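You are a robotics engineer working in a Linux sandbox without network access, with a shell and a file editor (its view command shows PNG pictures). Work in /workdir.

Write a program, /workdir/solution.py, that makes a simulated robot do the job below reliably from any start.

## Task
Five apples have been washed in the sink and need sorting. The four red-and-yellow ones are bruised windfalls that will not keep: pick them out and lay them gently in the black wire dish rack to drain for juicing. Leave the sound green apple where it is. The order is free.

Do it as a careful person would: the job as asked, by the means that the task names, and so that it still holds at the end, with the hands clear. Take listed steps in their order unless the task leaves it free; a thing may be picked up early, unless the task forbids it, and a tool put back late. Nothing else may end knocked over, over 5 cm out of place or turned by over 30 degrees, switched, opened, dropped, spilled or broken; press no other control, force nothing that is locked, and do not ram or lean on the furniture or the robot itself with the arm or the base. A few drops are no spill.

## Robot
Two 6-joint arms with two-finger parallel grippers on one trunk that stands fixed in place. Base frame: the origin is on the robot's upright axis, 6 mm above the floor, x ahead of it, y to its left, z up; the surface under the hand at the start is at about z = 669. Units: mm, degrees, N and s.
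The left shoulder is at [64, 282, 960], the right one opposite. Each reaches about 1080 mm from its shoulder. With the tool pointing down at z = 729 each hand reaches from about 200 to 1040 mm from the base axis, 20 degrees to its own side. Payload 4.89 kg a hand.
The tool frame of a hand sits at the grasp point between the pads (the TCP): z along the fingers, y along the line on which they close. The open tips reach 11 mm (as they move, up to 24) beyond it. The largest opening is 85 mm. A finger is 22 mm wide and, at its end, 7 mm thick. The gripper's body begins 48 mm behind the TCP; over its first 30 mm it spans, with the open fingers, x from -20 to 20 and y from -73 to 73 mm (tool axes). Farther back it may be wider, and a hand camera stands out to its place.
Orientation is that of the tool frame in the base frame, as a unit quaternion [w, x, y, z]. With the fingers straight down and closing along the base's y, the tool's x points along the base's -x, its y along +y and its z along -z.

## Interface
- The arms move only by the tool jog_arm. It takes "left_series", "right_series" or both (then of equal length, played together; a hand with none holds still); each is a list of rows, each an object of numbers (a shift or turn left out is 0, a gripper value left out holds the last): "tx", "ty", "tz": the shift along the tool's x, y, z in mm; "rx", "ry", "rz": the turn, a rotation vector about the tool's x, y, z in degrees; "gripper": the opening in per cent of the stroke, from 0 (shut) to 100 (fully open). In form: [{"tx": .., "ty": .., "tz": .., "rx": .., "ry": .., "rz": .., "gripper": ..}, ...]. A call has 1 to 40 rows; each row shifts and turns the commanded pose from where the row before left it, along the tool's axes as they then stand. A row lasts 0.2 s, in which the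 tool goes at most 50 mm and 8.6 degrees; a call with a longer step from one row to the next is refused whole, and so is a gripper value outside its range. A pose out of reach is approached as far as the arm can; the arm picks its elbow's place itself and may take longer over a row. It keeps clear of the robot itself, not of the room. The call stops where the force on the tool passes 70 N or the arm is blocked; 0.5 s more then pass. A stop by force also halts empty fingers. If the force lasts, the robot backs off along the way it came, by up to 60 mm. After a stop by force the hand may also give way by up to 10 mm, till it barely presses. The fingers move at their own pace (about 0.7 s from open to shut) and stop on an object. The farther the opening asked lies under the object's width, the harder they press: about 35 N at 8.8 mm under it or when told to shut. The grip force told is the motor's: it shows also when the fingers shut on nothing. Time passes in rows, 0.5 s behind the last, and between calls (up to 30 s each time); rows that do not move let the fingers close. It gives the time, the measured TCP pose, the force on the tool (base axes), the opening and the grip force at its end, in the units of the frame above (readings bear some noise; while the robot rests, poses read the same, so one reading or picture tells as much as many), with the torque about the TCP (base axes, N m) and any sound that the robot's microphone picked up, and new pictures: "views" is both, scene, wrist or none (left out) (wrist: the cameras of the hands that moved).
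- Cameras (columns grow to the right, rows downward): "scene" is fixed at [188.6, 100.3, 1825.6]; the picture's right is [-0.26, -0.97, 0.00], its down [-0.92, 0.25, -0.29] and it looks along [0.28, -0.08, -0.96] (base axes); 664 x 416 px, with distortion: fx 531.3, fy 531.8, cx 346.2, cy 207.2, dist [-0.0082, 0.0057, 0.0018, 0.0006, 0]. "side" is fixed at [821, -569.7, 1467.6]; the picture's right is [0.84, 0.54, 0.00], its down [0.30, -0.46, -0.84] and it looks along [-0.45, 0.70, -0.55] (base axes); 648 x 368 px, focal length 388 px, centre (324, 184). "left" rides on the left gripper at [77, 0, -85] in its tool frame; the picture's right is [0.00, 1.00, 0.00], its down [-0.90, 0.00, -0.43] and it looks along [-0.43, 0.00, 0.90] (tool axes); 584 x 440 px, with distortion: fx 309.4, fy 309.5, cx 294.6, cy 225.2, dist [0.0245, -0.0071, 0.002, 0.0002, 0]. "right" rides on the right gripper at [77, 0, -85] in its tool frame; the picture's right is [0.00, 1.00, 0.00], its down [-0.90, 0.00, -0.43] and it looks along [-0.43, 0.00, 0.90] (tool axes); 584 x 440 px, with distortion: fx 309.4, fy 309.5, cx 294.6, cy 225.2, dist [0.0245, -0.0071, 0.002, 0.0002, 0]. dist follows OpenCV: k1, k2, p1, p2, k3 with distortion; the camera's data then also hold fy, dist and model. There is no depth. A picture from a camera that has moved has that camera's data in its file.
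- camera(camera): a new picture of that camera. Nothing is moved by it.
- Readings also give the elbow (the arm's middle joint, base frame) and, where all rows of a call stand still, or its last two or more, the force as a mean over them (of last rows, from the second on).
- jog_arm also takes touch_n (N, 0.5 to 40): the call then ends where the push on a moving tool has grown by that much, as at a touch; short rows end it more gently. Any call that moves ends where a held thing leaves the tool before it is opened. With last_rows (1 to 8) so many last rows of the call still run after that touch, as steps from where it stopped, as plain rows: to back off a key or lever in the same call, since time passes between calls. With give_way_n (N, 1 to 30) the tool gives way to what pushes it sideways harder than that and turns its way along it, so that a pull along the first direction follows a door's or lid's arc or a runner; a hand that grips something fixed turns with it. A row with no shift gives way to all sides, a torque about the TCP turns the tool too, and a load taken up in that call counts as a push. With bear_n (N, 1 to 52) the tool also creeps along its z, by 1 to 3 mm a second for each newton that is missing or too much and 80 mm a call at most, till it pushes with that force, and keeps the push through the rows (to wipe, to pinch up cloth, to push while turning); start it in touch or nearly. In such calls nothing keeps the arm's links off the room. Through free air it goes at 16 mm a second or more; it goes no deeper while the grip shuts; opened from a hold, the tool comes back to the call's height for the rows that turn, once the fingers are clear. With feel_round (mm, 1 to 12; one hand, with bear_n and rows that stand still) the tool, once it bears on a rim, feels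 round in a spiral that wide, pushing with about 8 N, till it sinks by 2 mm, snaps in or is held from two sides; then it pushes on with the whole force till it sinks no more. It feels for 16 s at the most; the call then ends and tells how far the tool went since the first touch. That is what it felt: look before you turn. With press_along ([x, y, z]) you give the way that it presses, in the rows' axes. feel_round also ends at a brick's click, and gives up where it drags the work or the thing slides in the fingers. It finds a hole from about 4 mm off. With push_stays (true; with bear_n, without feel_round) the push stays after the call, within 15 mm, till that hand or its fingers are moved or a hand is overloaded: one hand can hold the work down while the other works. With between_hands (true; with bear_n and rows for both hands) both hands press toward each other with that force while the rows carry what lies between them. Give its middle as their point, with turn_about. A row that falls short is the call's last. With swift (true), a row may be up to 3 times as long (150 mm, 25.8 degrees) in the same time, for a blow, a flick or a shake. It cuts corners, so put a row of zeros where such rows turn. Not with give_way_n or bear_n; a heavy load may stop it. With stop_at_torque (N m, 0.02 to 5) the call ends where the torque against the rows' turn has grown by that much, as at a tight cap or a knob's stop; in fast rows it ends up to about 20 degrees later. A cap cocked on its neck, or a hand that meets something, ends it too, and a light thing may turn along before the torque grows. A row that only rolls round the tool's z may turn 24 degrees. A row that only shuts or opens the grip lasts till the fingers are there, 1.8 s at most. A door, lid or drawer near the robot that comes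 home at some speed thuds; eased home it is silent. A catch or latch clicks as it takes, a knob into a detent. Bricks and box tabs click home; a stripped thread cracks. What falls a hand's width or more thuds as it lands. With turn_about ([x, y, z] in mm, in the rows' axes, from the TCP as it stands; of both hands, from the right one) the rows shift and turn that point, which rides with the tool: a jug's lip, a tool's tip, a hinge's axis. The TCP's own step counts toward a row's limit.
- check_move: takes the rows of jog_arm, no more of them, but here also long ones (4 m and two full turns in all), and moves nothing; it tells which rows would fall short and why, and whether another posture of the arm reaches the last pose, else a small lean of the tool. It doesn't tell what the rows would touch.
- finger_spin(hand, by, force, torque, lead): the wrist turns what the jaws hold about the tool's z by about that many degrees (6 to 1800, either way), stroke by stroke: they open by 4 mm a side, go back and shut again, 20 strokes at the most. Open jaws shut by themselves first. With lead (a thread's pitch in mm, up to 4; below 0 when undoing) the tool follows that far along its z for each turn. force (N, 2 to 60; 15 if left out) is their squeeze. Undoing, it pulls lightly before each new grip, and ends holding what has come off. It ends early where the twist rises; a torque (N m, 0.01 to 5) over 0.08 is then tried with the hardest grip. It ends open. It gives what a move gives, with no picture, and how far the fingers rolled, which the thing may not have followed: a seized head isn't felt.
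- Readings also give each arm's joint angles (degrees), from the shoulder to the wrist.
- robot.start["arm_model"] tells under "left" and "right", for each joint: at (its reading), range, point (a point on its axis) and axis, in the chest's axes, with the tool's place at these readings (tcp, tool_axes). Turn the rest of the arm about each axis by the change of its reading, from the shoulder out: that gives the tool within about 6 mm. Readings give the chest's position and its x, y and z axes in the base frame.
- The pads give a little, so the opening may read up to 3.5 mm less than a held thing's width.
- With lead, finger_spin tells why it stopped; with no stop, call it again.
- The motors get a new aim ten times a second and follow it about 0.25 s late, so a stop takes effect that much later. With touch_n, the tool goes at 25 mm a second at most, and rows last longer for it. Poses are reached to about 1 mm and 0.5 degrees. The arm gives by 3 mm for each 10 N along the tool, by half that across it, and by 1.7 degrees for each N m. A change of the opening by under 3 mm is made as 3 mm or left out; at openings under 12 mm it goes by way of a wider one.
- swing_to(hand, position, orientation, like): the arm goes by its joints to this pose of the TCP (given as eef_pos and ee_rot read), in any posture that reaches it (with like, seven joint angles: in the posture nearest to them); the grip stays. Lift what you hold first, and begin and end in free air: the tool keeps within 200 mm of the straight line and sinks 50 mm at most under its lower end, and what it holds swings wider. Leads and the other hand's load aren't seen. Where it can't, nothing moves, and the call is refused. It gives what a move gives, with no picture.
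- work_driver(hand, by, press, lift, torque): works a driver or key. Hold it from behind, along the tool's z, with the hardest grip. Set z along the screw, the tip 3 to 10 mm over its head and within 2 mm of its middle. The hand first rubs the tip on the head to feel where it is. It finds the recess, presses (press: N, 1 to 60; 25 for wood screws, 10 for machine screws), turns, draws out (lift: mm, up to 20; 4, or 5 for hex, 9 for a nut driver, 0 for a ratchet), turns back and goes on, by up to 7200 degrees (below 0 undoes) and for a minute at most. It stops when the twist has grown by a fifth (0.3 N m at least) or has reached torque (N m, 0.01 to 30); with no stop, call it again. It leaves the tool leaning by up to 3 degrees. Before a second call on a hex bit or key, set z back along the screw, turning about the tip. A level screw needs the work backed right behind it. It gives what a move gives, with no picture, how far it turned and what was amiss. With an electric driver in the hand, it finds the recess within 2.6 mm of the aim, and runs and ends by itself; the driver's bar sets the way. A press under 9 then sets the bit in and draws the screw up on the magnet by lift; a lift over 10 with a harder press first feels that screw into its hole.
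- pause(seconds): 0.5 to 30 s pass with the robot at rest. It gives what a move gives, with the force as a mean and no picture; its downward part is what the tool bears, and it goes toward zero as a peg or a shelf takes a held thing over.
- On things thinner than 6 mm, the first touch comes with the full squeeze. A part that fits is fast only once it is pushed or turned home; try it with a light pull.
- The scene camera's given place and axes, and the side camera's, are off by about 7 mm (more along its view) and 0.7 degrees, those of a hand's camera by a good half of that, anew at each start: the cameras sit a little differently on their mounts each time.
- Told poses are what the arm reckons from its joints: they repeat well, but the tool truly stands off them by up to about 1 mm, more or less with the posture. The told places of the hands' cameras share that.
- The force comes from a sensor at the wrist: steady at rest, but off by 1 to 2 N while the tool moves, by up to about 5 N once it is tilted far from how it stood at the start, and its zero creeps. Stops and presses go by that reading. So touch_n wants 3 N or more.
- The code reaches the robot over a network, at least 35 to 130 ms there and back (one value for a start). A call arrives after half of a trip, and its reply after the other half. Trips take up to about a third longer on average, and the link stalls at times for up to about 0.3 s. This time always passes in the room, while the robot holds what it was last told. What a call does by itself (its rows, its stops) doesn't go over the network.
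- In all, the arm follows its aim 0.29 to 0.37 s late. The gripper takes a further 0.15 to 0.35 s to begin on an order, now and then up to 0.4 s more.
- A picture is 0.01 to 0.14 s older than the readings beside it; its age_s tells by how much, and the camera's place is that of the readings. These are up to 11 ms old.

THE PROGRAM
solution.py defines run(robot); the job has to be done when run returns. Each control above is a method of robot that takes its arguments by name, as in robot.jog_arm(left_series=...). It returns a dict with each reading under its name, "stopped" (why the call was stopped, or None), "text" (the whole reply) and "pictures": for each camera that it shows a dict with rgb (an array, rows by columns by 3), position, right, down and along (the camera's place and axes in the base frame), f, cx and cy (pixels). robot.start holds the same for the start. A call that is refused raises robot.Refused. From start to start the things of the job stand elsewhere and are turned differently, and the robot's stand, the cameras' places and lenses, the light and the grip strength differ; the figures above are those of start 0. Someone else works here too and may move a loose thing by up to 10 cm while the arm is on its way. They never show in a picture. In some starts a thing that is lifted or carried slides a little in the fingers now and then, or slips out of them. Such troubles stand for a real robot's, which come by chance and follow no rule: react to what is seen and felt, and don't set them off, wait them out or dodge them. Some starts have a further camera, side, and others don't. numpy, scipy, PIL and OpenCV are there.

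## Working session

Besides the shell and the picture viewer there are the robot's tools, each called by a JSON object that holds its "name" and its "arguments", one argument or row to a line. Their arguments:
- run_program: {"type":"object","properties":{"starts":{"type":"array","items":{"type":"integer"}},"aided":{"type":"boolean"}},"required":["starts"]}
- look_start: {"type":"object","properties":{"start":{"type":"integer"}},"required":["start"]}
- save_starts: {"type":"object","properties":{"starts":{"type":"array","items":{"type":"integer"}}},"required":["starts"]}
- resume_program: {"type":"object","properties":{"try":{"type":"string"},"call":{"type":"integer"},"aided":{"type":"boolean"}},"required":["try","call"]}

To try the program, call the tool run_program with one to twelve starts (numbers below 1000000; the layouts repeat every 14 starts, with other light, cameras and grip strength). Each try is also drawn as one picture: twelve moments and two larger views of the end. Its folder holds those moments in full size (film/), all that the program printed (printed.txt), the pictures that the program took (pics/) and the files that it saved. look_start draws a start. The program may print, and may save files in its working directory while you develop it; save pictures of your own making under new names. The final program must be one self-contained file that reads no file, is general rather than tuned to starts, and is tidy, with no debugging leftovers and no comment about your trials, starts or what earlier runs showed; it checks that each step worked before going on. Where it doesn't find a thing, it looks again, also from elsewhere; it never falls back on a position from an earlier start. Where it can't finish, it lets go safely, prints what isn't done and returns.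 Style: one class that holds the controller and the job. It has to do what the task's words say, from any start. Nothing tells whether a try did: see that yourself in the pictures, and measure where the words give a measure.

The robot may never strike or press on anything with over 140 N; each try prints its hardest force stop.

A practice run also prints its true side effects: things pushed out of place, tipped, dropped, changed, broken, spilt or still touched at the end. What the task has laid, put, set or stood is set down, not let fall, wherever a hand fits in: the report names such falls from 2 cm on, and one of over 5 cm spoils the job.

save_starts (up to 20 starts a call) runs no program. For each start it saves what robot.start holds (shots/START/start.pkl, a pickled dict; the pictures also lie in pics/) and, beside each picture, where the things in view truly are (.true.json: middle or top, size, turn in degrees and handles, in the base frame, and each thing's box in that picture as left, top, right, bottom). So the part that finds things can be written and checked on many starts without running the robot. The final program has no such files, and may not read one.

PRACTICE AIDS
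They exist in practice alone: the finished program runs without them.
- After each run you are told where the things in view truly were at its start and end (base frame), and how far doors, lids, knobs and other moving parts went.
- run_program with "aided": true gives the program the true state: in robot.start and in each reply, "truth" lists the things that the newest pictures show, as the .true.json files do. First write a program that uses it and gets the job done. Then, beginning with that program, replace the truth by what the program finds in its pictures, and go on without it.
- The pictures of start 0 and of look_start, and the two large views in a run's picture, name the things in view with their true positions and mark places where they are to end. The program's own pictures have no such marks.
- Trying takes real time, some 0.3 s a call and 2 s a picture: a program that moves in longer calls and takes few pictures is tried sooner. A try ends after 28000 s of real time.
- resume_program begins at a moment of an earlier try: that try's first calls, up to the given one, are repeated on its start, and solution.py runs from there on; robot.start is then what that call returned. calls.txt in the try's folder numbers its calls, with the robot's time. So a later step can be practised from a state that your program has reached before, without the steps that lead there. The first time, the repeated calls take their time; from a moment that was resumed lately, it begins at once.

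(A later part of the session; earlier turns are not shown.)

{"name": "run_program", "arguments": {
  "starts": [7],
  "aided": true
}}

```text
start 7: the program ran to its end; ended at 144 s after 86 calls; force stops 0; side effects: none; picture: runs/004_start7/film.png
truly, at the start (base frame, mm): windfall apple middle [529.0, -73.0, 696.0], turned -173.0 degrees; dish rack top [499.0, 129.0, 853.0], turned 174.0 degrees; windfall apple middle [440.0, -232.0, 696.0], turned 174.0 degrees; windfall apple middle [675.0, -106.0, 696.0], turned -125.0 degrees; windfall apple middle [628.0, -246.0, 696.0], turned 72.0 degrees; cutlery pot middle [597.0, 58.0, 903.0], turned -178.0 degrees; dish rack middle [559.0, 122.0, 881.0], turned 174.0 degrees; swivel spout middle [699.0, -424.0, 1081.0], turned to 0.0 degrees (shut -50.0, open 30.0); sponge pot middle [810.0, 165.0, 880.0], turned 174.0 degrees
truly, at the end (base frame, mm): windfall apple middle [469.0, 198.0, 884.0], turned 125.0 degrees; dish rack top [499.0, 130.0, 853.0], turned 173.0 degrees; windfall apple middle [440.0, -232.0, 696.0], turned 174.0 degrees; windfall apple middle [463.0, 53.0, 884.0], turned -155.0 degrees; windfall apple middle [628.0, -246.0, 696.0], turned 72.0 degrees; cooking apple middle [523.0, -160.0, 697.0], turned 174.0 degrees; cutlery pot middle [597.0, 58.0, 903.0], turned -179.0 degrees; dish rack middle [559.0, 123.0, 881.0], turned 173.0 degrees; sponge pot middle [810.0, 165.0, 880.0], turned 174.0 degrees
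truly, parts that move: swivel spout turns from -50 (shut) to 30 (open) degrees: 0 at the start, 0 to 0 on the way, 0 at the end; tap lever turns from 0 (shut) to 50 (open) degrees: -0 at the start, -0 to -0 on the way, -0 at the end
5.5, 725.0] stopped in row 3 (right hand): the arm was blocked (forearm on something outside); the commanded pose is now the measured one [-0.1, -1.1, -0.7] [10.7, 40.6, 0.0, 127.6, 181.5, 57.0, 20.9] 108.3
right [495.5 -77.5 785. ] -> [495.3, -77.4, 783.9] None [0.1, -0.2, -1.3] [9.3, 29.5, 0.0, 129.5, 169.6, 56.4, 18.9] 109.4
right [495.5 -77.5 735. ] -> [495.3, -77.3, 735.9] None [0.2, -0.8, -0.6] [9.3, 37.5, 0.0, 129.1, 177.0, 56.4, 18.8] 112.0
right [503.3  -7.9 735. ] -> [501.2, -29.8, 734.5] stopped in row 26 (right hand): the force on the tool changed by as much as was asked; the commanded pose now lies on the row's line, as far along as the tool got [-0.1, -1.4, -1.1] [15.0, 40.1, 0.0, 124.4, 179.4, 58.0, 25.8] 117.8
   wall [501.1, -29.8, 734.3] [-0.1, -1.17, -0.85] 0.0 22.1
tip in sink [-59.51990736 147.538704    53.65766026]
right [495.5 -77.5 735. ] -> [495.4, -77.4, 734.4] None [-0.1, 0.1, -1.0] [9.4, 37.9, 0.0, 129.3, 178.5, 56.6, 19.3] 120.7
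right [495.5 -77.5 785. ] -> [495.5, -77.8, 785.4] None [0.1, -0.4, -1.6] [9.2, 29.2, 0.0, 129.5, 169.1, 56.3, 18.7] 121.7
right [495.5 -77.5 785. ] -> [495.6, -77.6, 785.6] None [-0.1, -0.1, -1.5] [9.4, 29.2, 0.0, 129.5, 169.3, 56.8, 18.8] 122.6
right [504.4   2.  785. ] -> [502.1, -21.4, 785.6] stopped in row 31 (right hand): the force on the tool changed by as much as was asked; the commanded pose now lies on the row's line, as far along as the tool got [0.2, -1.4, -0.7] [15.8, 32.8, 0.0, 124.2, 172.2, 57.7, 27.0] 129.4
   wall [502.1, -21.4, 785.6] [0.05, -1.21, -0.6] 0.0 22.6
tip in sink [-59.55083333 156.09325926 105.07635645]
right [495.5 -77.5 785. ] -> [495.6, -77.1, 784.7] None [0.0, 0.0, -1.2] [9.2, 29.6, 0.0, 129.9, 170.7, 56.1, 19.3] 132.3
right [495.5 -77.5 835. ] -> [495.5, -77.8, 835.2] None [0.0, -0.6, -1.4] [9.4, 21.3, 0.0, 128.8, 160.7, 56.8, 18.9] 133.4
right [495.5 -77.5 835. ] -> [494.8, -77.0, 835.5] None [0.2, -0.9, -1.4] [9.2, 21.5, 0.0, 129.1, 161.4, 56.1, 18.7] 134.3
right [504.4   2.  835. ] -> [501.9, -21.1, 833.4] stopped in row 31 (right hand): the force on the tool changed by as much as was asked; the commanded pose now lies on the row's line, as far along as the tool got [0.0, -1.6, -0.8] [16.0, 25.7, 0.0, 123.3, 163.7, 58.3, 26.5] 141.0
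   wall [501.9, -21.1, 833.4] [-0.05, -1.08, -0.84] 0.0 22.5
tip in sink [-59.98226875 156.19827724 152.66266709]
right [495.5 -77.5 835. ] -> [494.8, -77.5, 834.5] None [0.0, -0.1, -0.9] [9.4, 21.5, 0.0, 129.0, 161.3, 56.6, 18.9] 143.9
```

```bash
cd /workdir; ls; ls dev runs; cat runs/004_start7/printed.txt | cut -c1-400
```

```text
dev
pics
runs
shots
solution.py
start0
dev:
base.py
cam.py
fit2.py
fitrack.py
fix0.npy
handview.py
m.png
m2.png
m3.png
m_left0.png
m_left1.png
m_right0.png
m_right1.png
m_scene0.png
m_scene1.png
p0_head.py
p1_see.py
p2_room.py
scene15.pkl
scene16.pkl
scene17.pkl
scene18.pkl
scene19.pkl
scene20.pkl
scene21.pkl
scene23.pkl
scene24.pkl
scene25.pkl
scene26.pkl
scene27.pkl
sinkview.py
summ.py
tplan.py
tsee.py
tz.py

runs:
002_start0
003_start15
003_start16
003_start17
003_start18
003_start19
003_start20
003_start21
003_start23
003_start24
003_start25
003_start26
003_start27
004_start7
left [ 280  620 1260] -> [280.0, 618.9, 1260.0] None [0.3, -0.2, 0.7] [-69.2, -26.8, 0.0, 92.3, 65.4, 89.8, -69.1] 3.1
right [ 499. -113. 1031.] -> [497.8, -113.2, 1030.9] None [-0.1, -0.5, 0.5] [16.2, 3.0, 0.0, 104.8, 110.4, 80.8, -43.5] 5.4
right [529. -96. 829.] -> [529.3, -94.7, 828.8] None [0.1, -0.2, 0.1] [17.0, 23.1, 0.0, 114.4, 140.4, 80.6, -42.5] 7.4
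right [529. -83. 756.] -> [529.4, -82.5, 756.2] None [0.0, -0.1, 0.1] [18.3, 32.3, 0.0, 115.1, 150.6, 80.7, -41.3] 9.5
right [529. -73. 701.] -> [529.7, -72.8, 701.3] None [-0.1, -0.3, 0.3] [19.2, 39.8, 0.0, 114.2, 157.4, 80.7, -40.3] 12.7
   at [529.6, -72.9, 701.3] [-0.08, -0.26, 0.24] 81.1 0.0
   78 [529.6, -72.9, 701.3] [-0.26, -0.12, 0.27] 66.5 0.4
   72 [529.6, -73.0, 701.6] [-0.36, -0.08, 3.08] 64.8 11.8
clock: 20.7
left_eef_pos: [279.9, 619.2, 1259.9]
left_ee_rot: [0.0, 0.0, 1.0, 0.0]
left_wrist_force: [0.5, 0.7, -0.2]
left_mean force: [0.62, 0.43, 0.01]
left_moment: [-0.11, 0.08, 0.0]
left_grip_width: 85.2
left_grip_force: 0.0
left_joint angles: [-69.0, -26.8, 0.0, 92.3, 65.5, 90.0, -69.0]
left_elbow: [-2.1, 237.9, 1339.1]
right_eef_pos: [529.6, -73.0, 701.6]
right_ee_rot: [0.043, -0.497, 0.863, 0.075]
right_wrist_force: [-0.5, 0.2, 3.3]
right_mean force: [-0.36, -0.08, 3.08]
right_moment: [0.0, -0.03, -0.02]
right_grip_width: 64.8
right_grip_force: 11.8
right_joint angles: [19.2, 39.8, 0.0, 114.2, 157.3, 80.7, -40.4]
right_elbow: [315.0, -324.1, 1287.1]
chest position: [-0.0, -0.0, 960.1]
chest axes: [[1.0, 0.0, 0.0001], [0.0, 1.0, 0.0], [-0.0001, 0.0, 1.0]]
right [529. -96. 829.] -> [529.0, -96.4, 828.3] None [0.2, 0.0, -1.8] [16.9, 23.1, 0.0, 114.5, 140.5, 80.6, -42.7] 22.8
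   lift [529.2, -96.3, 828.8] [0.19, -0.04, -1.82] 64.8 11.4
[('wind', [529.0, -96.0, 823.0], 0), ('dish', None, None), ('wind', [440.0, -232.0, 696.0], 0), ('wind', [675.0, -106.0, 696.0], 0), ('wind', [628.0, -246.0, 696.0], 0), ('cook', [523.0, -160.0, 697.0], 0), ('dish', [559.0, 122.0, 881.0], 0)]
right [ 499. -113. 1031.] -> [499.0, -113.2, 1031.4] None [-0.4, 0.1, -1.9] [16.0, 2.9, 0.0, 104.9, 110.6, 80.5, -43.6] 26.1
right [ 476.8  201.  1023. ] -> [475.8, 201.3, 1022.3] None [0.1, -0.4, -1.2] [45.9, 35.4, 0.0, 60.7, 95.9, 90.1, 51.8] 29.0
   over [475.9, 201.1, 1022.3] [0.18, -0.33, -1.16] 64.8 11.8
[('wind', [475.0, 201.0, 1017.0], 10), ('dish', None, None), ('wind', [440.0, -232.0, 696.0], 0), ('wind', [675.0, -106.0, 696.0], 0), ('wind', [628.0, -246.0, 696.0], 0), ('dish', [559.0, 122.0, 881.0], 0)]
right [476.8 201.  901. ] -> [475.7, 201.2, 908.8] stopped in row 25 (right hand): the force on the tool changed by as much as was asked; the commanded pose now lies on the row's line, as far along as the tool got [0.0, -0.3, 0.3] [45.9, 39.3, 0.0, 71.3, 110.5, 90.1, 51.9] 36.3
   low [475.7, 201.1, 908.8] [-0.03, -0.19, -0.4] 64.8 11.7
[('wind', [475.0, 201.0, 903.0], 10), ('dish', None, None), ('wind', [440.0, -232.0, 696.0], 0), ('wind', [675.0, -106.0, 696.0], 0), ('wind', [628.0, -246.0, 696.0], 0), ('dish', [559.0, 122.0, 881.0], 0), ('cook', [523.0, -160.0, 697.0], 0)]
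right [476.8 201.  873. ] -> [475.7, 201.1, 908.3] stopped in row 5 (right hand): the force on the tool changed by as much as was asked; the commanded pose now lies on the row's line, as far along as the tool got [-0.2, -0.6, -0.6] [45.8, 39.1, 0.0, 71.8, 111.1, 89.8, 51.7] 39.4
clock: 39.4
left_eef_pos: [279.5, 619.3, 1259.9]
left_ee_rot: [0.0, 0.0, 1.0, 0.0]
left_wrist_force: [0.6, -0.6, -0.2]
left_moment: [0.1, 0.07, 0.02]
left_grip_width: 85.2
left_grip_force: 0.0
left_joint angles: [-69.1, -26.8, 0.0, 92.3, 65.5, 90.0, -69.0]
left_elbow: [-2.1, 237.9, 1339.1]
right_eef_pos: [475.7, 201.1, 908.3]
right_ee_rot: [0.0, 0.052, 0.999, 0.003]
right_wrist_force: [-0.2, -0.6, -0.6]
right_moment: [0.07, -0.01, 0.01]
right_grip_width: 64.8
right_grip_force: 11.5
right_joint angles: [45.8, 39.1, 0.0, 71.8, 111.1, 89.8, 51.7]
right_elbow: [241.9, -223.0, 1290.0]
right joints allow a turn about the tool's z of: [120.0, -220.0]
chest position: [-0.0, -0.0, 960.1]
chest axes: [[1.0, 0.0, 0.0], [0.0, 1.0, 0.0], [0.0, 0.0, 1.0]]
stopped in row 5 (right hand): the force on the tool changed by as much as was asked; the commanded pose now lies on the row's line, as far along as the tool got
   touch [475.7, 201.1, 908.3] [-0.26, -0.7, -0.35] 64.8 11.5
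[('wind', [475.0, 201.0, 902.0], 10), ('dish', None, None), ('wind', [440.0, -232.0, 696.0], 0), ('wind', [675.0, -106.0, 696.0], 0), ('wind', [628.0, -246.0, 696.0], 0), ('dish', [559.0, 122.0, 881.0], 0), ('cook', [523.0, -160.0, 697.0], 0)]
   open [475.7, 200.9, 908.0] [-0.21, -2.14, -0.06] 76.8 0.1
[('wind', [469.0, 198.0, 884.0], 0), ('dish', None, None), ('wind', [440.0, -232.0, 696.0], 0), ('wind', [675.0, -106.0, 696.0], 0), ('wind', [628.0, -246.0, 696.0], 0), ('dish', [559.0, 123.0, 881.0], 0), ('cook', [523.0, -160.0, 697.0], 0)]
right [475.7 200.7 958. ] -> [475.6, 200.9, 957.9] None [0.3, 0.1, -0.5] [45.8, 36.9, 0.0, 67.9, 105.0, 89.8, 51.7] 45.8
right [ 476.8  201.  1053. ] -> [476.4, 201.8, 1053.3] None [0.0, 0.0, -0.1] [45.8, 35.0, 0.0, 57.0, 92.1, 89.8, 51.7] 47.4
[('wind', [469.0, 198.0, 884.0], 0), ('dish', None, None), ('wind', [440.0, -232.0, 696.0], 0), ('wind', [675.0, -106.0, 696.0], 0), ('wind', [628.0, -246.0, 696.0], 0), ('dish', [559.0, 123.0, 881.0], 0)]
right [ 645. -146. 1031.] -> [646.1, -146.0, 1032.2] None [-0.4, 0.0, -0.1] [9.3, 18.7, 0.0, 85.3, 105.5, 80.1, -20.6] 50.0
right [ 675. -129.  829.] -> [674.8, -129.4, 828.6] None [0.0, -0.2, 0.4] [10.4, 35.0, 0.0, 93.6, 130.3, 80.3, -19.4] 52.0
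right [ 675. -116.  756.] -> [674.8, -115.7, 755.9] None [0.1, -0.3, 0.0] [11.6, 42.1, 0.0, 94.3, 138.3, 80.3, -18.2] 54.1
right [ 675. -106.  701.] -> [674.8, -106.5, 701.2] None [-0.1, -0.1, 0.2] [12.4, 48.1, 0.0, 93.6, 143.7, 80.4, -17.4] 57.3
   at [674.8, -106.5, 701.4] [-0.16, 0.05, 0.09] 81.1 0.1
   78 [674.8, -106.5, 701.4] [-0.28, -0.03, 0.29] 68.4 4.9
   72 [674.8, -106.6, 701.7] [-0.01, -0.38, 1.11] 67.6 24.9
clock: 65.2
left_eef_pos: [279.4, 619.3, 1259.9]
left_ee_rot: [0.0, 0.0, 1.0, 0.0]
left_wrist_force: [0.7, 0.1, 0.6]
left_mean force: [0.47, -0.07, 0.45]
left_moment: [-0.02, 0.12, -0.01]
left_grip_width: 85.2
left_grip_force: 0.0
left_joint angles: [-69.1, -26.8, 0.0, 92.3, 65.5, 90.0, -69.0]
left_elbow: [-2.1, 237.9, 1339.1]
right_eef_pos: [674.8, -106.6, 701.7]
right_ee_rot: [0.021, -0.257, 0.962, 0.083]
right_wrist_force: [0.2, -0.2, 1.2]
right_mean force: [-0.01, -0.38, 1.11]
right_moment: [-0.02, -0.01, 0.01]
right_grip_width: 67.6
right_grip_force: 24.9
right_joint angles: [12.4, 48.0, 0.0, 93.6, 143.7, 80.4, -17.4]
right_elbow: [367.0, -345.0, 1243.9]
chest position: [-0.0, -0.0, 960.1]
chest axes: [[1.0, 0.0, 0.0], [0.0, 1.0, 0.0], [0.0, 0.0, 1.0]]
right [ 675. -129.  829.] -> [675.0, -128.6, 829.3] None [0.1, 0.4, -2.2] [10.5, 34.9, 0.0, 93.4, 130.1, 80.4, -19.3] 67.4
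   lift [675.0, -128.6, 828.9] [0.09, 0.33, -2.1] 67.6 24.9
[('wind', [469.0, 198.0, 884.0], 0), ('dish', None, None), ('wind', [440.0, -232.0, 696.0], 0), ('wind', [675.0, -128.0, 824.0], 0), ('wind', [628.0, -246.0, 696.0], 0), ('cook', [523.0, -160.0, 697.0], 0), ('dish', [559.0, 123.0, 881.0], 0)]
right [ 645. -146. 1031.] -> [645.7, -146.6, 1030.9] None [-0.2, 0.0, -1.9] [9.3, 18.6, 0.0, 85.5, 105.6, 80.3, -20.5] 70.7
right [ 463.2   71.7 1023. ] -> [462.3, 71.2, 1022.8] None [0.5, 0.1, -1.1] [43.9, 28.5, 0.0, 70.2, 84.8, 104.2, 51.5] 73.3
   over [462.3, 71.2, 1023.0] [0.44, 0.12, -1.3] 67.6 23.3
[('wind', [469.0, 198.0, 884.0], 0), ('dish', None, None), ('wind', [440.0, -232.0, 696.0], 0), ('wind', [463.0, 69.0, 1017.0], 27), ('wind', [628.0, -246.0, 696.0], 0), ('dish', [559.0, 123.0, 881.0], 0), ('cook', [523.0, -160.0, 697.0], 0)]
right [463.2  71.7 901. ] -> [464.6, 72.2, 900.1] None [-0.1, 0.1, -0.6] [43.8, 33.6, 0.0, 80.8, 100.5, 104.2, 51.6] 80.6
   low [464.6, 72.3, 900.3] [0.01, 0.18, -0.76] 67.6 24.0
[('wind', [469.0, 198.0, 884.0], 0), ('dish', None, None), ('wind', [440.0, -232.0, 696.0], 0), ('wind', [465.0, 70.0, 894.0], 27), ('wind', [628.0, -246.0, 696.0], 0), ('dish', [559.0, 123.0, 881.0], 0), ('cook', [523.0, -160.0, 697.0], 0)]
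right [463.2  71.7 873. ] -> [464.3, 71.7, 895.1] stopped in row 11 (right hand): the force on the tool changed by as much as was asked; the commanded pose now lies on the row's line, as far along as the tool got [0.4, 0.1, 0.6] [43.8, 33.8, 0.0, 81.3, 101.1, 104.2, 51.6] 85.0
clock: 85.0
left_eef_pos: [279.4, 619.3, 1259.9]
left_ee_rot: [0.0, 0.0, 1.0, 0.0]
left_wrist_force: [0.8, -0.2, 0.3]
left_moment: [0.03, 0.12, 0.0]
left_grip_width: 85.2
left_grip_force: 0.0
left_joint angles: [-69.1, -26.8, 0.0, 92.3, 65.5, 90.0, -69.0]
left_elbow: [-2.1, 237.9, 1339.1]
right_eef_pos: [464.3, 71.7, 895.1]
right_ee_rot: [0.009, 0.052, 0.984, -0.172]
right_wrist_force: [0.4, 0.1, 0.6]
right_moment: [-0.02, 0.08, -0.03]
right_grip_width: 67.6
right_grip_force: 23.8
right_joint angles: [43.8, 33.8, 0.0, 81.3, 101.1, 104.2, 51.6]
right_elbow: [226.0, -251.1, 1313.1]
right joints allow a turn about the tool's z of: [120.0, -220.0]
chest position: [-0.0, -0.0, 960.1]
chest axes: [[1.0, 0.0, 0.0], [0.0, 1.0, 0.0], [0.0, 0.0, 1.0]]
stopped in row 11 (right hand): the force on the tool changed by as much as was asked; the commanded pose now lies on the row's line, as far along as the tool got
   touch [464.3, 71.7, 895.1] [0.47, 0.15, 0.21] 67.6 23.3
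[('wind', [469.0, 198.0, 884.0], 0), ('dish', None, None), ('wind', [440.0, -232.0, 696.0], 0), ('wind', [465.0, 69.0, 889.0], 27), ('wind', [628.0, -246.0, 696.0], 0), ('dish', [559.0, 123.0, 881.0], 0), ('cook', [523.0, -160.0, 697.0], 0)]
   open [464.3, 71.7, 895.1] [0.4, -0.17, 0.49] 76.3 0.2
[('wind', [469.0, 198.0, 884.0], 0), ('dish', None, None), ('wind', [440.0, -232.0, 696.0], 0), ('wind', [467.0, 64.0, 888.0], 20), ('wind', [628.0, -246.0, 696.0], 0), ('dish', [559.0, 123.0, 881.0], 0), ('cook', [523.0, -160.0, 697.0], 0)]
right [464.3  88.7 942.1] -> [464.0, 88.7, 941.9] None [0.5, -0.3, -0.4] [44.9, 33.3, 0.0, 74.7, 93.8, 103.9, 52.6] 91.3
right [ 463.2   71.7 1053. ] -> [463.2, 71.7, 1053.4] None [0.2, 0.1, -0.4] [43.9, 28.1, 0.0, 66.2, 80.4, 104.1, 51.6] 92.9
[('wind', [469.0, 198.0, 884.0], 0), ('dish', None, None), ('wind', [440.0, -232.0, 696.0], 0), ('wind', [463.0, 53.0, 884.0], 0), ('wind', [628.0, -246.0, 696.0], 0), ('dish', [559.0, 123.0, 881.0], 0), ('cook', [523.0, -160.0, 697.0], 0)]
right [ 546.2 -163.7 1015. ] -> [546.9, -163.4, 1015.5] None [0.1, 0.0, 0.0] [13.7, 8.3, 0.0, 100.0, 108.4, 90.0, 19.7] 95.0
right [495.5 -77.5 785. ] -> [495.4, -77.5, 785.3] None [-0.3, -0.5, -0.5] [9.5, 29.2, 0.0, 129.5, 169.5, 56.9, 19.1] 96.9
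right [495.5 -77.5 697. ] -> [498.1, -79.7, 730.6] stopped in row 16 (right hand): the arm was blocked (forearm on something outside); the commanded pose is now the measured one [-0.1, -0.4, -1.1] [9.0, 38.5, 0.0, 129.0, 178.7, 56.7, 18.8] 101.5
right [503.3  -7.9 697. ] -> [501.7, -58.5, 736.3] stopped in row 15 (right hand): the arm was blocked (forearm on something outside); the commanded pose is now the measured one [-0.1, -0.2, -1.0] [11.6, 38.8, 0.0, 127.2, 179.3, 57.2, 22.0] 105.6
   wall [501.8, -58.6, 736.0] [0.09, -0.33, -1.01] 0.0 23.0
tip in sink [-55.47836455 119.03264579  55.40572705]
right [495.5 -77.5 697. ] -> [502.3, -65.5, 725.0] stopped in row 3 (right hand): the arm was blocked (forearm on something outside); the commanded pose is now the measured one [-0.1, -1.1, -0.7] [10.7, 40.6, 0.0, 127.6, 181.5, 57.0, 20.9] 108.3
right [495.5 -77.5 785. ] -> [495.3, -77.4, 783.9] None [0.1, -0.2, -1.3] [9.3, 29.5, 0.0, 129.5, 169.6, 56.4, 18.9] 109.4
right [495.5 -77.5 735. ] -> [495.3, -77.3, 735.9] None [0.2, -0.8, -0.6] [9.3, 37.5, 0.0, 129.1, 177.0, 56.4, 18.8] 112.0
right [503.3  -7.9 735. ] -> [501.2, -29.8, 734.5] stopped in row 26 (right hand): the force on the tool changed by as much as was asked; the commanded pose now lies on the row's line, as far along as the tool got [-0.1, -1.4, -1.1] [15.0, 40.1, 0.0, 124.4, 179.4, 58.0, 25.8] 117.8
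   wall [501.1, -29.8, 734.3] [-0.1, -1.17, -0.85] 0.0 22.1
tip in sink [-59.51990736 147.538704    53.65766026]
right [495.5 -77.5 735. ] -> [495.4, -77.4, 734.4] None [-0.1, 0.1, -1.0] [9.4, 37.9, 0.0, 129.3, 178.5, 56.6, 19.3] 120.7
right [495.5 -77.5 785. ] -> [495.5, -77.8, 785.4] None [0.1, -0.4, -1.6] [9.2, 29.2, 0.0, 129.5, 169.1, 56.3, 18.7] 121.7
right [495.5 -77.5 785. ] -> [495.6, -77.6, 785.6] None [-0.1, -0.1, -1.5] [9.4, 29.2, 0.0, 129.5, 169.3, 56.8, 18.8] 122.6
right [504.4   2.  785. ] -> [502.1, -21.4, 785.6] stopped in row 31 (right hand): the force on the tool changed by as much as was asked; the commanded pose now lies on the row's line, as far along as the tool got [0.2, -1.4, -0.7] [15.8, 32.8, 0.0, 124.2, 172.2, 57.7, 27.0] 129.4
   wall [502.1, -21.4, 785.6] [0.05, -1.21, -0.6] 0.0 22.6
tip in sink [-59.55083333 156.09325926 105.07635645]
right [495.5 -77.5 785. ] -> [495.6, -77.1, 784.7] None [0.0, 0.0, -1.2] [9.2, 29.6, 0.0, 129.9, 170.7, 56.1, 19.3] 132.3
right [495.5 -77.5 835. ] -> [495.5, -77.8, 835.2] None [0.0, -0.6, -1.4] [9.4, 21.3, 0.0, 128.8, 160.7, 56.8, 18.9] 133.4
right [495.5 -77.5 835. ] -> [494.8, -77.0, 835.5] None [0.2, -0.9, -1.4] [9.2, 21.5, 0.0, 129.1, 161.4, 56.1, 18.7] 134.3
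right [504.4   2.  835. ] -> [501.9, -21.1, 833.4] stopped in row 31 (right hand): the force on the tool changed by as much as was asked; the commanded pose now lies on the row's line, as far along as the tool got [0.0, -1.6, -0.8] [16.0, 25.7, 0.0, 123.3, 163.7, 58.3, 26.5] 141.0
   wall [501.9, -21.1, 833.4] [-0.05, -1.08, -0.84] 0.0 22.5
tip in sink [-59.98226875 156.19827724 152.66266709]
right [495.5 -77.5 835. ] -> [494.8, -77.5, 834.5] None [0.0, -0.1, -0.9] [9.4, 21.5, 0.0, 129.0, 161.3, 56.6, 18.9] 143.9
```

```bash
cd /workdir; cat dev/p0_head.py dev/p1_see.py
```

```text
"""Moves the four windfall apples from the sink into the wire dish rack and leaves the green one.

The left hand does the job with its own camera. Sink, rack and apples are measured by fitting
their shapes to its pictures, and every grip and every place in the rack is chosen for the room it
leaves around hand and arm. Lengths are in mm, angles in degrees, forces in N.
"""
from types import SimpleNamespace

import cv2
import numpy as np
from scipy.ndimage import binary_fill_holes, map_coordinates
from scipy.optimize import least_squares
from scipy.spatial.transform import Rotation

UP = np.array([0.0, 0.0, 1.0])
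FINGERS_DOWN = np.diag([-1.0, 1.0, -1.0])
HAND_CAMERA = np.array([77.0, 0.0, -85.0])
STROKE = 85.0
UPPER_ARM, FOREARM, WRIST_SIDE, WRIST_LINK, TOOL_LENGTH = 425.0, 392.0, 134.0, 100.0, 242.0

WINDFALLS = 4
APPLE_RADIUS = 33.3
APPLE_REST = 35.5  # height of an apple's middle over what it lies on

# The sink's frame: origin in the drain of the apples' basin, x to the wall, y to the drainboard.
BASIN_DEPTH = 165.0
COUNTER_FRONT, COUNTER_BACK, COUNTER_END = -272.0, 307.0, 447.0
OTHER_DRAIN = np.array([0.0, -372.5, 0.0])
BASIN_FLOOR, OTHER_FLOOR, BASIN_FLARE = np.array([182.0, 137.0]), np.array([182.0, 155.0]), np.array([21.0, 17.0])
TAP, TAP_WAY = np.array([264.0, -225.0, BASIN_DEPTH]), np.array([-0.98, -0.2, 0.0])
SPOUT_ARC = np.array([[0, 0], [0, 80], [0, 160], [0, 240], [20, 285], [60, 308], [112, 316], [165, 303],
                      [200, 275], [232, 222]], float)

# The rack's frame: origin in the middle of its floor, x along it toward the plate prongs.
RACK_FLOOR = np.array([150.0, 115.0, 0.0])
RACK_RIM = np.array([170.0, 125.0, 78.0])
RACK_FEET = 21.0
PRONG_X, PRONG_Y, PRONG_HALF, PRONG_TOP = np.arange(20.0, 141.0, 20.0), -10.0, 30.0, 39.0
POT_FOOT, POT_TOP, POT_HEIGHT = np.array([35.0, 28.0]), np.array([42.5, 35.0]), 101.0


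def turn(vector):
    """Rotation matrices of rotation vectors."""
    return Rotation.from_rotvec(vector, degrees=True).as_matrix()


def unit(v):
    return v / np.maximum(np.linalg.norm(v, axis=-1, keepdims=True), 1e-9)


def frame(origin, axes):
    return SimpleNamespace(origin=np.array(origin, float), axes=np.array(axes, float))


def to_base(f, points):
    return np.asarray(points, float) @ f.axes.T + f.origin


def to_local(f, points):
    return (np.asarray(points, float) - f.origin) @ f.axes


def nudged(f, step):
    """The frame shifted by step[:3] and turned by step[3:], both in its own axes."""
    return frame(to_base(f, step[:3]), f.axes @ turn(step[3:6]))


def grid(*axes):
    return np.stack(np.meshgrid(*axes, indexing="ij"), -1).reshape(-1, len(axes)).astype(float)


def sample(image, pixels, outside=0.0):
    return map_coordinates(image, [pixels[..., 1], pixels[..., 0]], order=1, cval=outside)


def rounded_box(xy, half, corner):
    """Signed distance to a rectangle with round corners; below 0 inside."""
    q = np.abs(xy) - half + corner
    return np.linalg.norm(np.maximum(q, 0), axis=-1) + np.minimum(q.max(-1), 0) - corner


def attitude(stance):
    """The tool's axes for a stance: its lean about the base's x and y, and its turn about the upright."""
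    stance = np.asarray(stance, float)
    return turn(stance * [1, 1, 0]) @ turn(stance * UP) @ FINGERS_DOWN


class AppleSorter:
    # ------------------------------------------------------------------ pictures

    @staticmethod
    def develop(picture):
        """A picture's camera and its maps: lightness, fruit colour, greenness and thin dark lines."""
        rgb = cv2.GaussianBlur(np.asarray(picture["rgb"], np.float32), (0, 0), 0.8)
        dimmest = rgb.min(2)
        pale = dimmest >= 0.5 * np.percentile(dimmest, 95)
        unclipped = pale & (rgb.max(2) < 250)
        rgb /= np.maximum(np.median(rgb[unclipped if unclipped.sum() > 2000 else pale], 0), 1)
        red, green, blue = np.moveaxis(rgb, 2, 0)
        light, warm = rgb.mean(2), np.maximum(red, green)
        disc = cv2.getStructuringElement(cv2.MORPH_ELLIPSE, (15, 15))
        lines = cv2.morphologyEx(np.log(light + 0.2), cv2.MORPH_BLACKHAT, disc)
        axes = np.array([picture["right"], picture["down"], picture["along"]], float).T
        return SimpleNamespace(
            told=frame(picture["position"], Rotation.from_matrix(axes).as_matrix()),
            lens=np.array([[picture["f"], 0, picture["cx"]],
                           [0, picture.get("fy", picture["f"]), picture["cy"]], [0, 0, 1]], float),
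            dist=np.array(picture.get("dist", np.zeros(5)), float),
            light=light,
            solid=cv2.morphologyEx(light, cv2.MORPH_CLOSE, disc[2:-2, 2:-2]),
            colour=(warm - blue) / (warm + 0.25),
            greenness=(green - red) / (green + red + 0.05),
            lines=cv2.GaussianBlur(lines, (0, 0), 1.1) - cv2.GaussianBlur(lines, (0, 0), 5))

    def eye(self, view):
        """The camera's frame, corrected for how it really sits on its mount."""
        return nudged(view.told, self.mount)

    def project(self, view, points):
        q = to_local(self.eye(view), points)
        depth = np.maximum(q[..., 2], 1.0)
        x, y = q[..., 0] / depth, q[..., 1] / depth
        k1, k2, p1, p2, k3 = view.dist
        r = np.minimum(x * x + y * y, 2.5)
        gain = 1 + r * (k1 + r * (k2 + r * k3)) + 2 * (r < 2.5) * (p1 * y + p2 * x)
        bent = np.stack([x * gain + p2 * r, y * gain + p1 * r], -1)
        return bent * view.lens.diagonal()[:2] + view.lens[:2, 2]

    def rays(self, view, pixels):
        flat = cv2.undistortPoints(np.asarray(pixels, float).reshape(-1, 1, 2), view.lens, view.dist)
        return unit(np.c_[flat[:, 0], np.ones(len(flat))]) @ self.eye(view).axes.T

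    # ------------------------------------------------------------------ finding apples

    def outline(self, view, axis, spread):
        """Fits a ball's outline near the cone (axis, tangent of half its angle); None if there is none."""
        eye = self.eye(view).origin
        around = np.linspace(0, 2 * np.pi, 60, endpoint=False)
        triples = (np.arange(60)[:, None, None] + np.array([[0, 8, 16], [0, 13, 26], [0, 20, 40]])) % 60
        for reach in (0.5, 0.25, 0.15):
            side = unit(np.cross(axis, view.told.axes[:, 0]))
            spokes = np.outer(np.cos(around), side) + np.outer(np.sin(around), np.cross(axis, side))
            steps = spread * np.linspace(1 - reach, 1 + reach, 61)
            fan = unit(axis + spokes[:, None] * steps[:, None])
            profile = sample(view.colour, self.project(view, eye + 100 * fan), np.nan)
            gap = int(np.clip(max(1.5 / view.lens[0, 0], 0.03 * spread) / (steps[1] - steps[0]), 1, 15))
            fall = np.nan_to_num(profile[:, :-2 * gap] - profile[:, 2 * gap:])
            edge, sharp = fan[np.arange(60), fall.argmax(1) + gap], fall.max(1) > 0.07
            a, b, c = np.moveaxis(edge[triples.reshape(-1, 3)], 1, 0)
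            normals = unit(np.cross(b - a, c - a))
            angles = np.arccos(np.clip(np.abs(normals @ edge.T), 0, 1))
            own = np.arccos(np.clip(np.abs((normals * a).sum(1, keepdims=True)), 0, 1))
            agree = sharp & (np.abs(angles - own) < max(0.8 / view.lens[0, 0], 0.035 * spread))
            rim = agree[agree.sum(1).argmax()]
            if rim.sum() < 16:
                return None
            cone = np.linalg.lstsq(edge[rim], np.ones(rim.sum()), rcond=None)[0]
            axis, spread = unit(cone), np.sqrt(max(cone @ cone - 1, 1e-6))
        face = axis + spread * spokes[:, None] * np.linspace(0.3, 0.85, 5)[:, None]
        face = self.project(view, eye + 100 * face)
        fruit = sample(view.colour, face) > 0.22
        if fruit.mean() < 0.55 or rim.mean() < 0.4:
            return None
        distance = APPLE_RADIUS * np.hypot(1, spread) / spread
        return SimpleNamespace(eye=eye, axis=axis, distance=distance, at=eye + distance * axis, whole=rim.mean(),
                               green=np.median(sample(view.greenness, face)[fruit]) > -0.03,
                               hue=np.median(sample(view.greenness, face)[fruit]), sat=np.median(sample(view.colour, face)))

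    def spot_apples(self, view):
        """All apples in a picture, each placed by its apparent size."""
        found = []
        for level in (0.28, 0.4):
            mask = cv2.morphologyEx((view.colour > level).astype(np.uint8), cv2.MORPH_CLOSE, np.ones((5, 5)))
            holes = (binary_fill_holes(mask) & (mask == 0)).astype(np.uint8)
            mask |= holes & ~cv2.morphologyEx(holes, cv2.MORPH_OPEN, np.ones((25, 25)))
            depth = cv2.distanceTransform(np.pad(mask, 1), cv2.DIST_L2, 5)[1:-1, 1:-1].copy()
            for _ in range(30):
                _, radius, _, pixel = cv2.minMaxLoc(depth)
                if radius < 9:
                    break
                cv2.circle(depth, pixel, int(1.3 * radius), 0, -1)
                rays = self.rays(view, pixel + radius * np.array([[0, 0], [1, 0], [0, 1]]))
                apple = self.outline(view, rays[0], np.linalg.norm(rays[1:] - rays[0], axis=1).max())
                if apple:
                    found.append(apple)
        apples = []
        for apple in sorted(found, key=lambda a: -a.whole):
            if all(np.linalg.norm(apple.axis - a.axis) * a.distance > 0.9 * APPLE_RADIUS for a in apples):
                apples.append(apple)
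        return apples

    def triangulate_apples(self, views):
        """The middles of the apples that show in the first picture and in another."""
        first, *others = [[a for a in self.spot_apples(v) if a.whole > 0.6] for v in views]
        middles = []
        for apple in first:
            same = [apple] + [a for seen in others for a in seen if np.linalg.norm(a.at - apple.at) < 45]
            across = [np.eye(3) - np.outer(a.axis, a.axis) for a in same]
            if np.linalg.eigvalsh(sum(across))[0] > 0.02:
                middle = np.linalg.solve(sum(across), sum(m @ a.eye for m, a in zip(across, same)))
                if max(np.linalg.norm(m @ (middle - a.eye)) for m, a in zip(across, same)) < 6:
                    middles.append(middle)
        return np.reshape(middles, (-1, 3))

    # ------------------------------------------------------------------ finding the sink

    def fit_sink(self, views, apples):
        """The sink's frame from the apples' height and the counter's front and end; None if unclear."""
        guess = np.r_[np.median(apples[:, :2], 0), np.median(apples[:, 2]) - APPLE_REST]
        front = grid([COUNTER_FRONT], np.arange(-500, COUNTER_END - 15, 15), [BASIN_DEPTH])
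        end = grid(np.arange(COUNTER_FRONT + 15, COUNTER_BACK - 15, 10), [COUNTER_END], [BASIN_DEPTH])

        def slide(sink, edge, outward, shifts):
            points = edge + shifts[:, None, None] * outward
            step = []
            for view in views:
                inner, outer = (sample(view.solid, self.project(view, to_base(sink, points + d * outward)), np.nan)
                                for d in (-2.5, 2.5))
                step.append(np.nan_to_num((inner - outer) / (np.maximum(inner, outer) + 0.3)))
            score = np.sum(step, 0).mean(1)
            return score.max(), shifts[score.argmax()] * outward

        sink = frame(guess, np.eye(3))
        for yaws, shifts in ((np.arange(-30, 30.1, 1.5), np.arange(-180.0, 181, 4)),
                             (np.arange(-1.6, 1.7, 0.2), np.arange(-10.0, 10.1, 0.5))):
            fits = []
            for yaw in yaws:
                turned = nudged(sink, [0, 0, 0, 0, 0, yaw])
                (a, to_front), (b, to_end) = (slide(turned, front, np.array([-1.0, 0, 0]), shifts),
                                              slide(turned, end, np.array([0, 1.0, 0]), shifts))
                fits.append((a + b, frame(to_base(turned, to_front + to_end), turned.axes)))
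            sink = max(fits, key=lambda fit: fit[0])[1]
        return sink if self.drain_shows(views, sink) else None

    def drain_shows(self, views, sink):
        """Whether a dark drain hole is seen where this sink would have one."""
        ring = turn(np.outer(np.arange(0, 360, 30), UP))[:, 0]
        for view in views:
            for drain in (np.zeros(3), OTHER_DRAIN):
                hole, around = (sample(view.light, self.project(view, to_base(sink, drain + r * ring)), np.nan)
                                for r in (9, 38))
                if hole.max() < 0.6 * around.min():
                    return True
        return False

    # ------------------------------------------------------------------ finding the rack

    @staticmethod
    def rack_wires():
        """Points along the rack's wires and the wires' directions there."""
        wires = []
        for s in (-1, 1):
            for t in np.linspace(-1, 1, 13):
                wires += [(RACK_FLOOR * [t, 0, 1], RACK_FLOOR * [t, s, 1]),
                          (RACK_FLOOR * [t, s, 1], RACK_RIM * [t, s, 1])]
            for t in np.linspace(-1, 1, 7):
                wires += [(RACK_FLOOR * [0, t, 1], RACK_FLOOR * [s, t, 1]),
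                          (RACK_FLOOR * [s, t, 1], RACK_RIM * [s, t, 1])]
            wires += 2 * [(RACK_RIM * [-0.9, s, 1], RACK_RIM * [0.9, s, 1]),
                          (RACK_RIM * [s, -0.85, 1], RACK_RIM * [s, 0.85, 1])]
            wires += [(np.array([x, PRONG_Y + s * PRONG_HALF, 0]), np.array([x, PRONG_Y, PRONG_TOP]))
                      for x in PRONG_X]
        points, directions = [], []
        for a, b in wires:
            count = int(np.linalg.norm(b - a) / 11)
            points += [a + (b - a) * (i + 0.5) / count for i in range(count)]
            directions += [unit(b - a)] * count
        return np.array(points), np.array(directions)

    def rack_match(self, views, rack):
        """How strongly the pictures show thin dark lines where this rack has its wires."""
        points = to_base(rack, self.wires[0])
        return np.mean([np.clip(sample(v.lines, self.project(v, points)) / 0.2, -1, 1) for v in views])

    def snap_rack(self, views, rack, reaches=(6, 5, 4, 3, 2), calibrate=False):
        """Pulls the rack's wires onto the nearest dark lines; can correct the camera's mount with it."""
        points, directions = self.wires
        for reach in reaches:
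            offsets = np.linspace(-reach, reach, 8 * reach + 1)
            pairs = []
            for view in views:
                pixels = self.project(view, to_base(rack, points))
                normal = unit(self.project(view, to_base(rack, points + directions)) - pixels)[:, ::-1] * [1, -1]
                dark = sample(view.lines, pixels[:, None] + offsets[:, None] * normal[:, None])
                peak = dark.max(1, keepdims=True)
                good = (peak[:, 0] > 0.06) & (np.maximum(dark[:, 0], dark[:, -1]) < 0.85 * peak[:, 0])
                near = np.abs(offsets - offsets[dark.argmax(1), None]) < 2
                weight = (near * np.maximum(dark - 0.7 * peak, 0))[good]
                shift = weight @ offsets / weight.sum(1)
                pairs.append((view, points[good], pixels[good] + shift[:, None] * normal[good], normal[good]))

            def misses(x, start=rack, pairs=pairs):
                if calibrate:
                    self.mount = x[6:].copy()
                moved = nudged(start, x)
                return np.concatenate([((self.project(v, to_base(moved, p)) - seen) * n).sum(1)
                                       for v, p, seen, n in pairs]
                                      + [0.05 * x[:6], self.mount * np.repeat([0.1, 1.0], 3)])

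            x = np.r_[np.zeros(6), self.mount] if calibrate else np.zeros(6)
            for _ in range(4 if calibrate else 2):
                slopes = np.array([misses(x + 0.01 * e) for e in np.eye(len(x))])
                miss = misses(x)
                weight = 1 / np.sqrt(1 + (3 * miss / reach) ** 2)
                x = x - np.linalg.lstsq((100 * (slopes - miss) * weight).T, miss * weight, rcond=None)[0]
            if calibrate:
                self.mount = x[6:]
            rack = nudged(rack, x)
        return rack

    def rack_guesses(self, view, height):
        """The few best places and turns for the rack's floor grid in one picture."""
        cell, half = 3.0, 70
        span = np.arange(-600, 600, cell)
        corner = np.r_[self.eye(view).origin[:2], height]
        plan = sample(view.lines, self.project(view, corner + grid(span, span, [0]))).reshape(len(span), -1)
        plan = cv2.GaussianBlur(np.clip(plan, -0.2, 0.2), (0, 0), 0.7)
        floor = np.r_[grid(np.linspace(-1, 1, 13), np.linspace(-1, 1, 80), [0]),
                      grid(np.linspace(-1, 1, 100), np.linspace(-1, 1, 7), [0])] * RACK_FLOOR
        guesses = []
        for yaw in range(0, 180, 2):
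            stamp = np.zeros((2 * half + 1, 2 * half + 1), np.float32)
            cells = np.rint(floor @ turn(yaw * UP).T / cell).astype(int) + half
            stamp[cells[:, 0], cells[:, 1]] = 1
            _, score, _, (j, i) = cv2.minMaxLoc(cv2.matchTemplate(plan, stamp, cv2.TM_CCORR))
            guesses.append((score, frame(corner + [span[i + half], span[j + half], 0], turn(yaw * UP))))
        return [rack for _, rack in sorted(guesses, key=lambda g: -g[0])[:3]]

    def search_rack(self, views, height, known=()):
        """Finds the rack afresh. Its grid repeats, so a fit is also tried a mesh further and turned round."""
        def best(guesses):
            fits = [self.snap_rack(views, guess) for guess in guesses]
            return max(((self.rack_match(views, fit), fit) for fit in fits), key=lambda f: f[0])

        score, rack = best([*known, *(self.snap_rack([v], g) for v in views for g in self.rack_guesses(v, height))])
        steps = [np.r_[step * RACK_FLOOR / [6, 3, 1], 0, 0, 0] for step in grid([-1, 0, 1], [-1, 0, 1], [0])]
        for _ in range(6):
            better, other = best([nudged(rack, s if s.any() else [0, 0, 0, 0, 0, 180]) for s in steps])
            if better < score + 0.003:
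                break
            score, rack = better, other
        return rack

    def fit_pot(self, views):
        """The cutlery pot's frame in the rack's: the body that covers most dark and least pale."""
        evidence = []
        for view in views:
            dark = np.clip((0.42 - view.solid) / 0.12, -1, 1)
            evidence.append(np.where(dark > 0, dark * np.clip((0.1 - view.colour) / 0.05, -0.5, 1), dark)[::2, ::2])
        signs = grid([-1, 1], [-1, 1])
        hull = np.array([[*(s * (half - cut)), z] for half, z in ((POT_FOOT, 0), (POT_TOP, POT_HEIGHT))
                         for s in signs for cut in ([10, 0], [0, 10])])

        def place(x, y, yaw):
            return frame([x, y, 0], turn(yaw * UP))

        def cover(spot):
            total = 0.0
            for view, gain in zip(views, evidence):
                pixels = self.project(view, to_base(self.rack, to_base(place(*spot), hull)))
                shape = np.zeros(gain.shape, np.uint8)
                cv2.fillConvexPoly(shape, cv2.convexHull(np.clip(4 * pixels, -2e4, 2e4).astype(np.int32)), 1, shift=3)
                total += gain[shape > 0].sum()
            return total

        spot = max(grid(np.arange(-120, 121, 20), np.arange(-80, 81, 20), [0, 90]), key=cover)
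        spot = max(spot + grid([-8, 0, 8], [-8, 0, 8], np.arange(-75, 91, 15)), key=cover)
        for step in (4, 4, 2, 1):
            spot = max(spot + step * grid([-1, 0, 1], [-1, 0, 1], [-1.5, 0, 1.5]), key=cover)
        return place(*spot)
```

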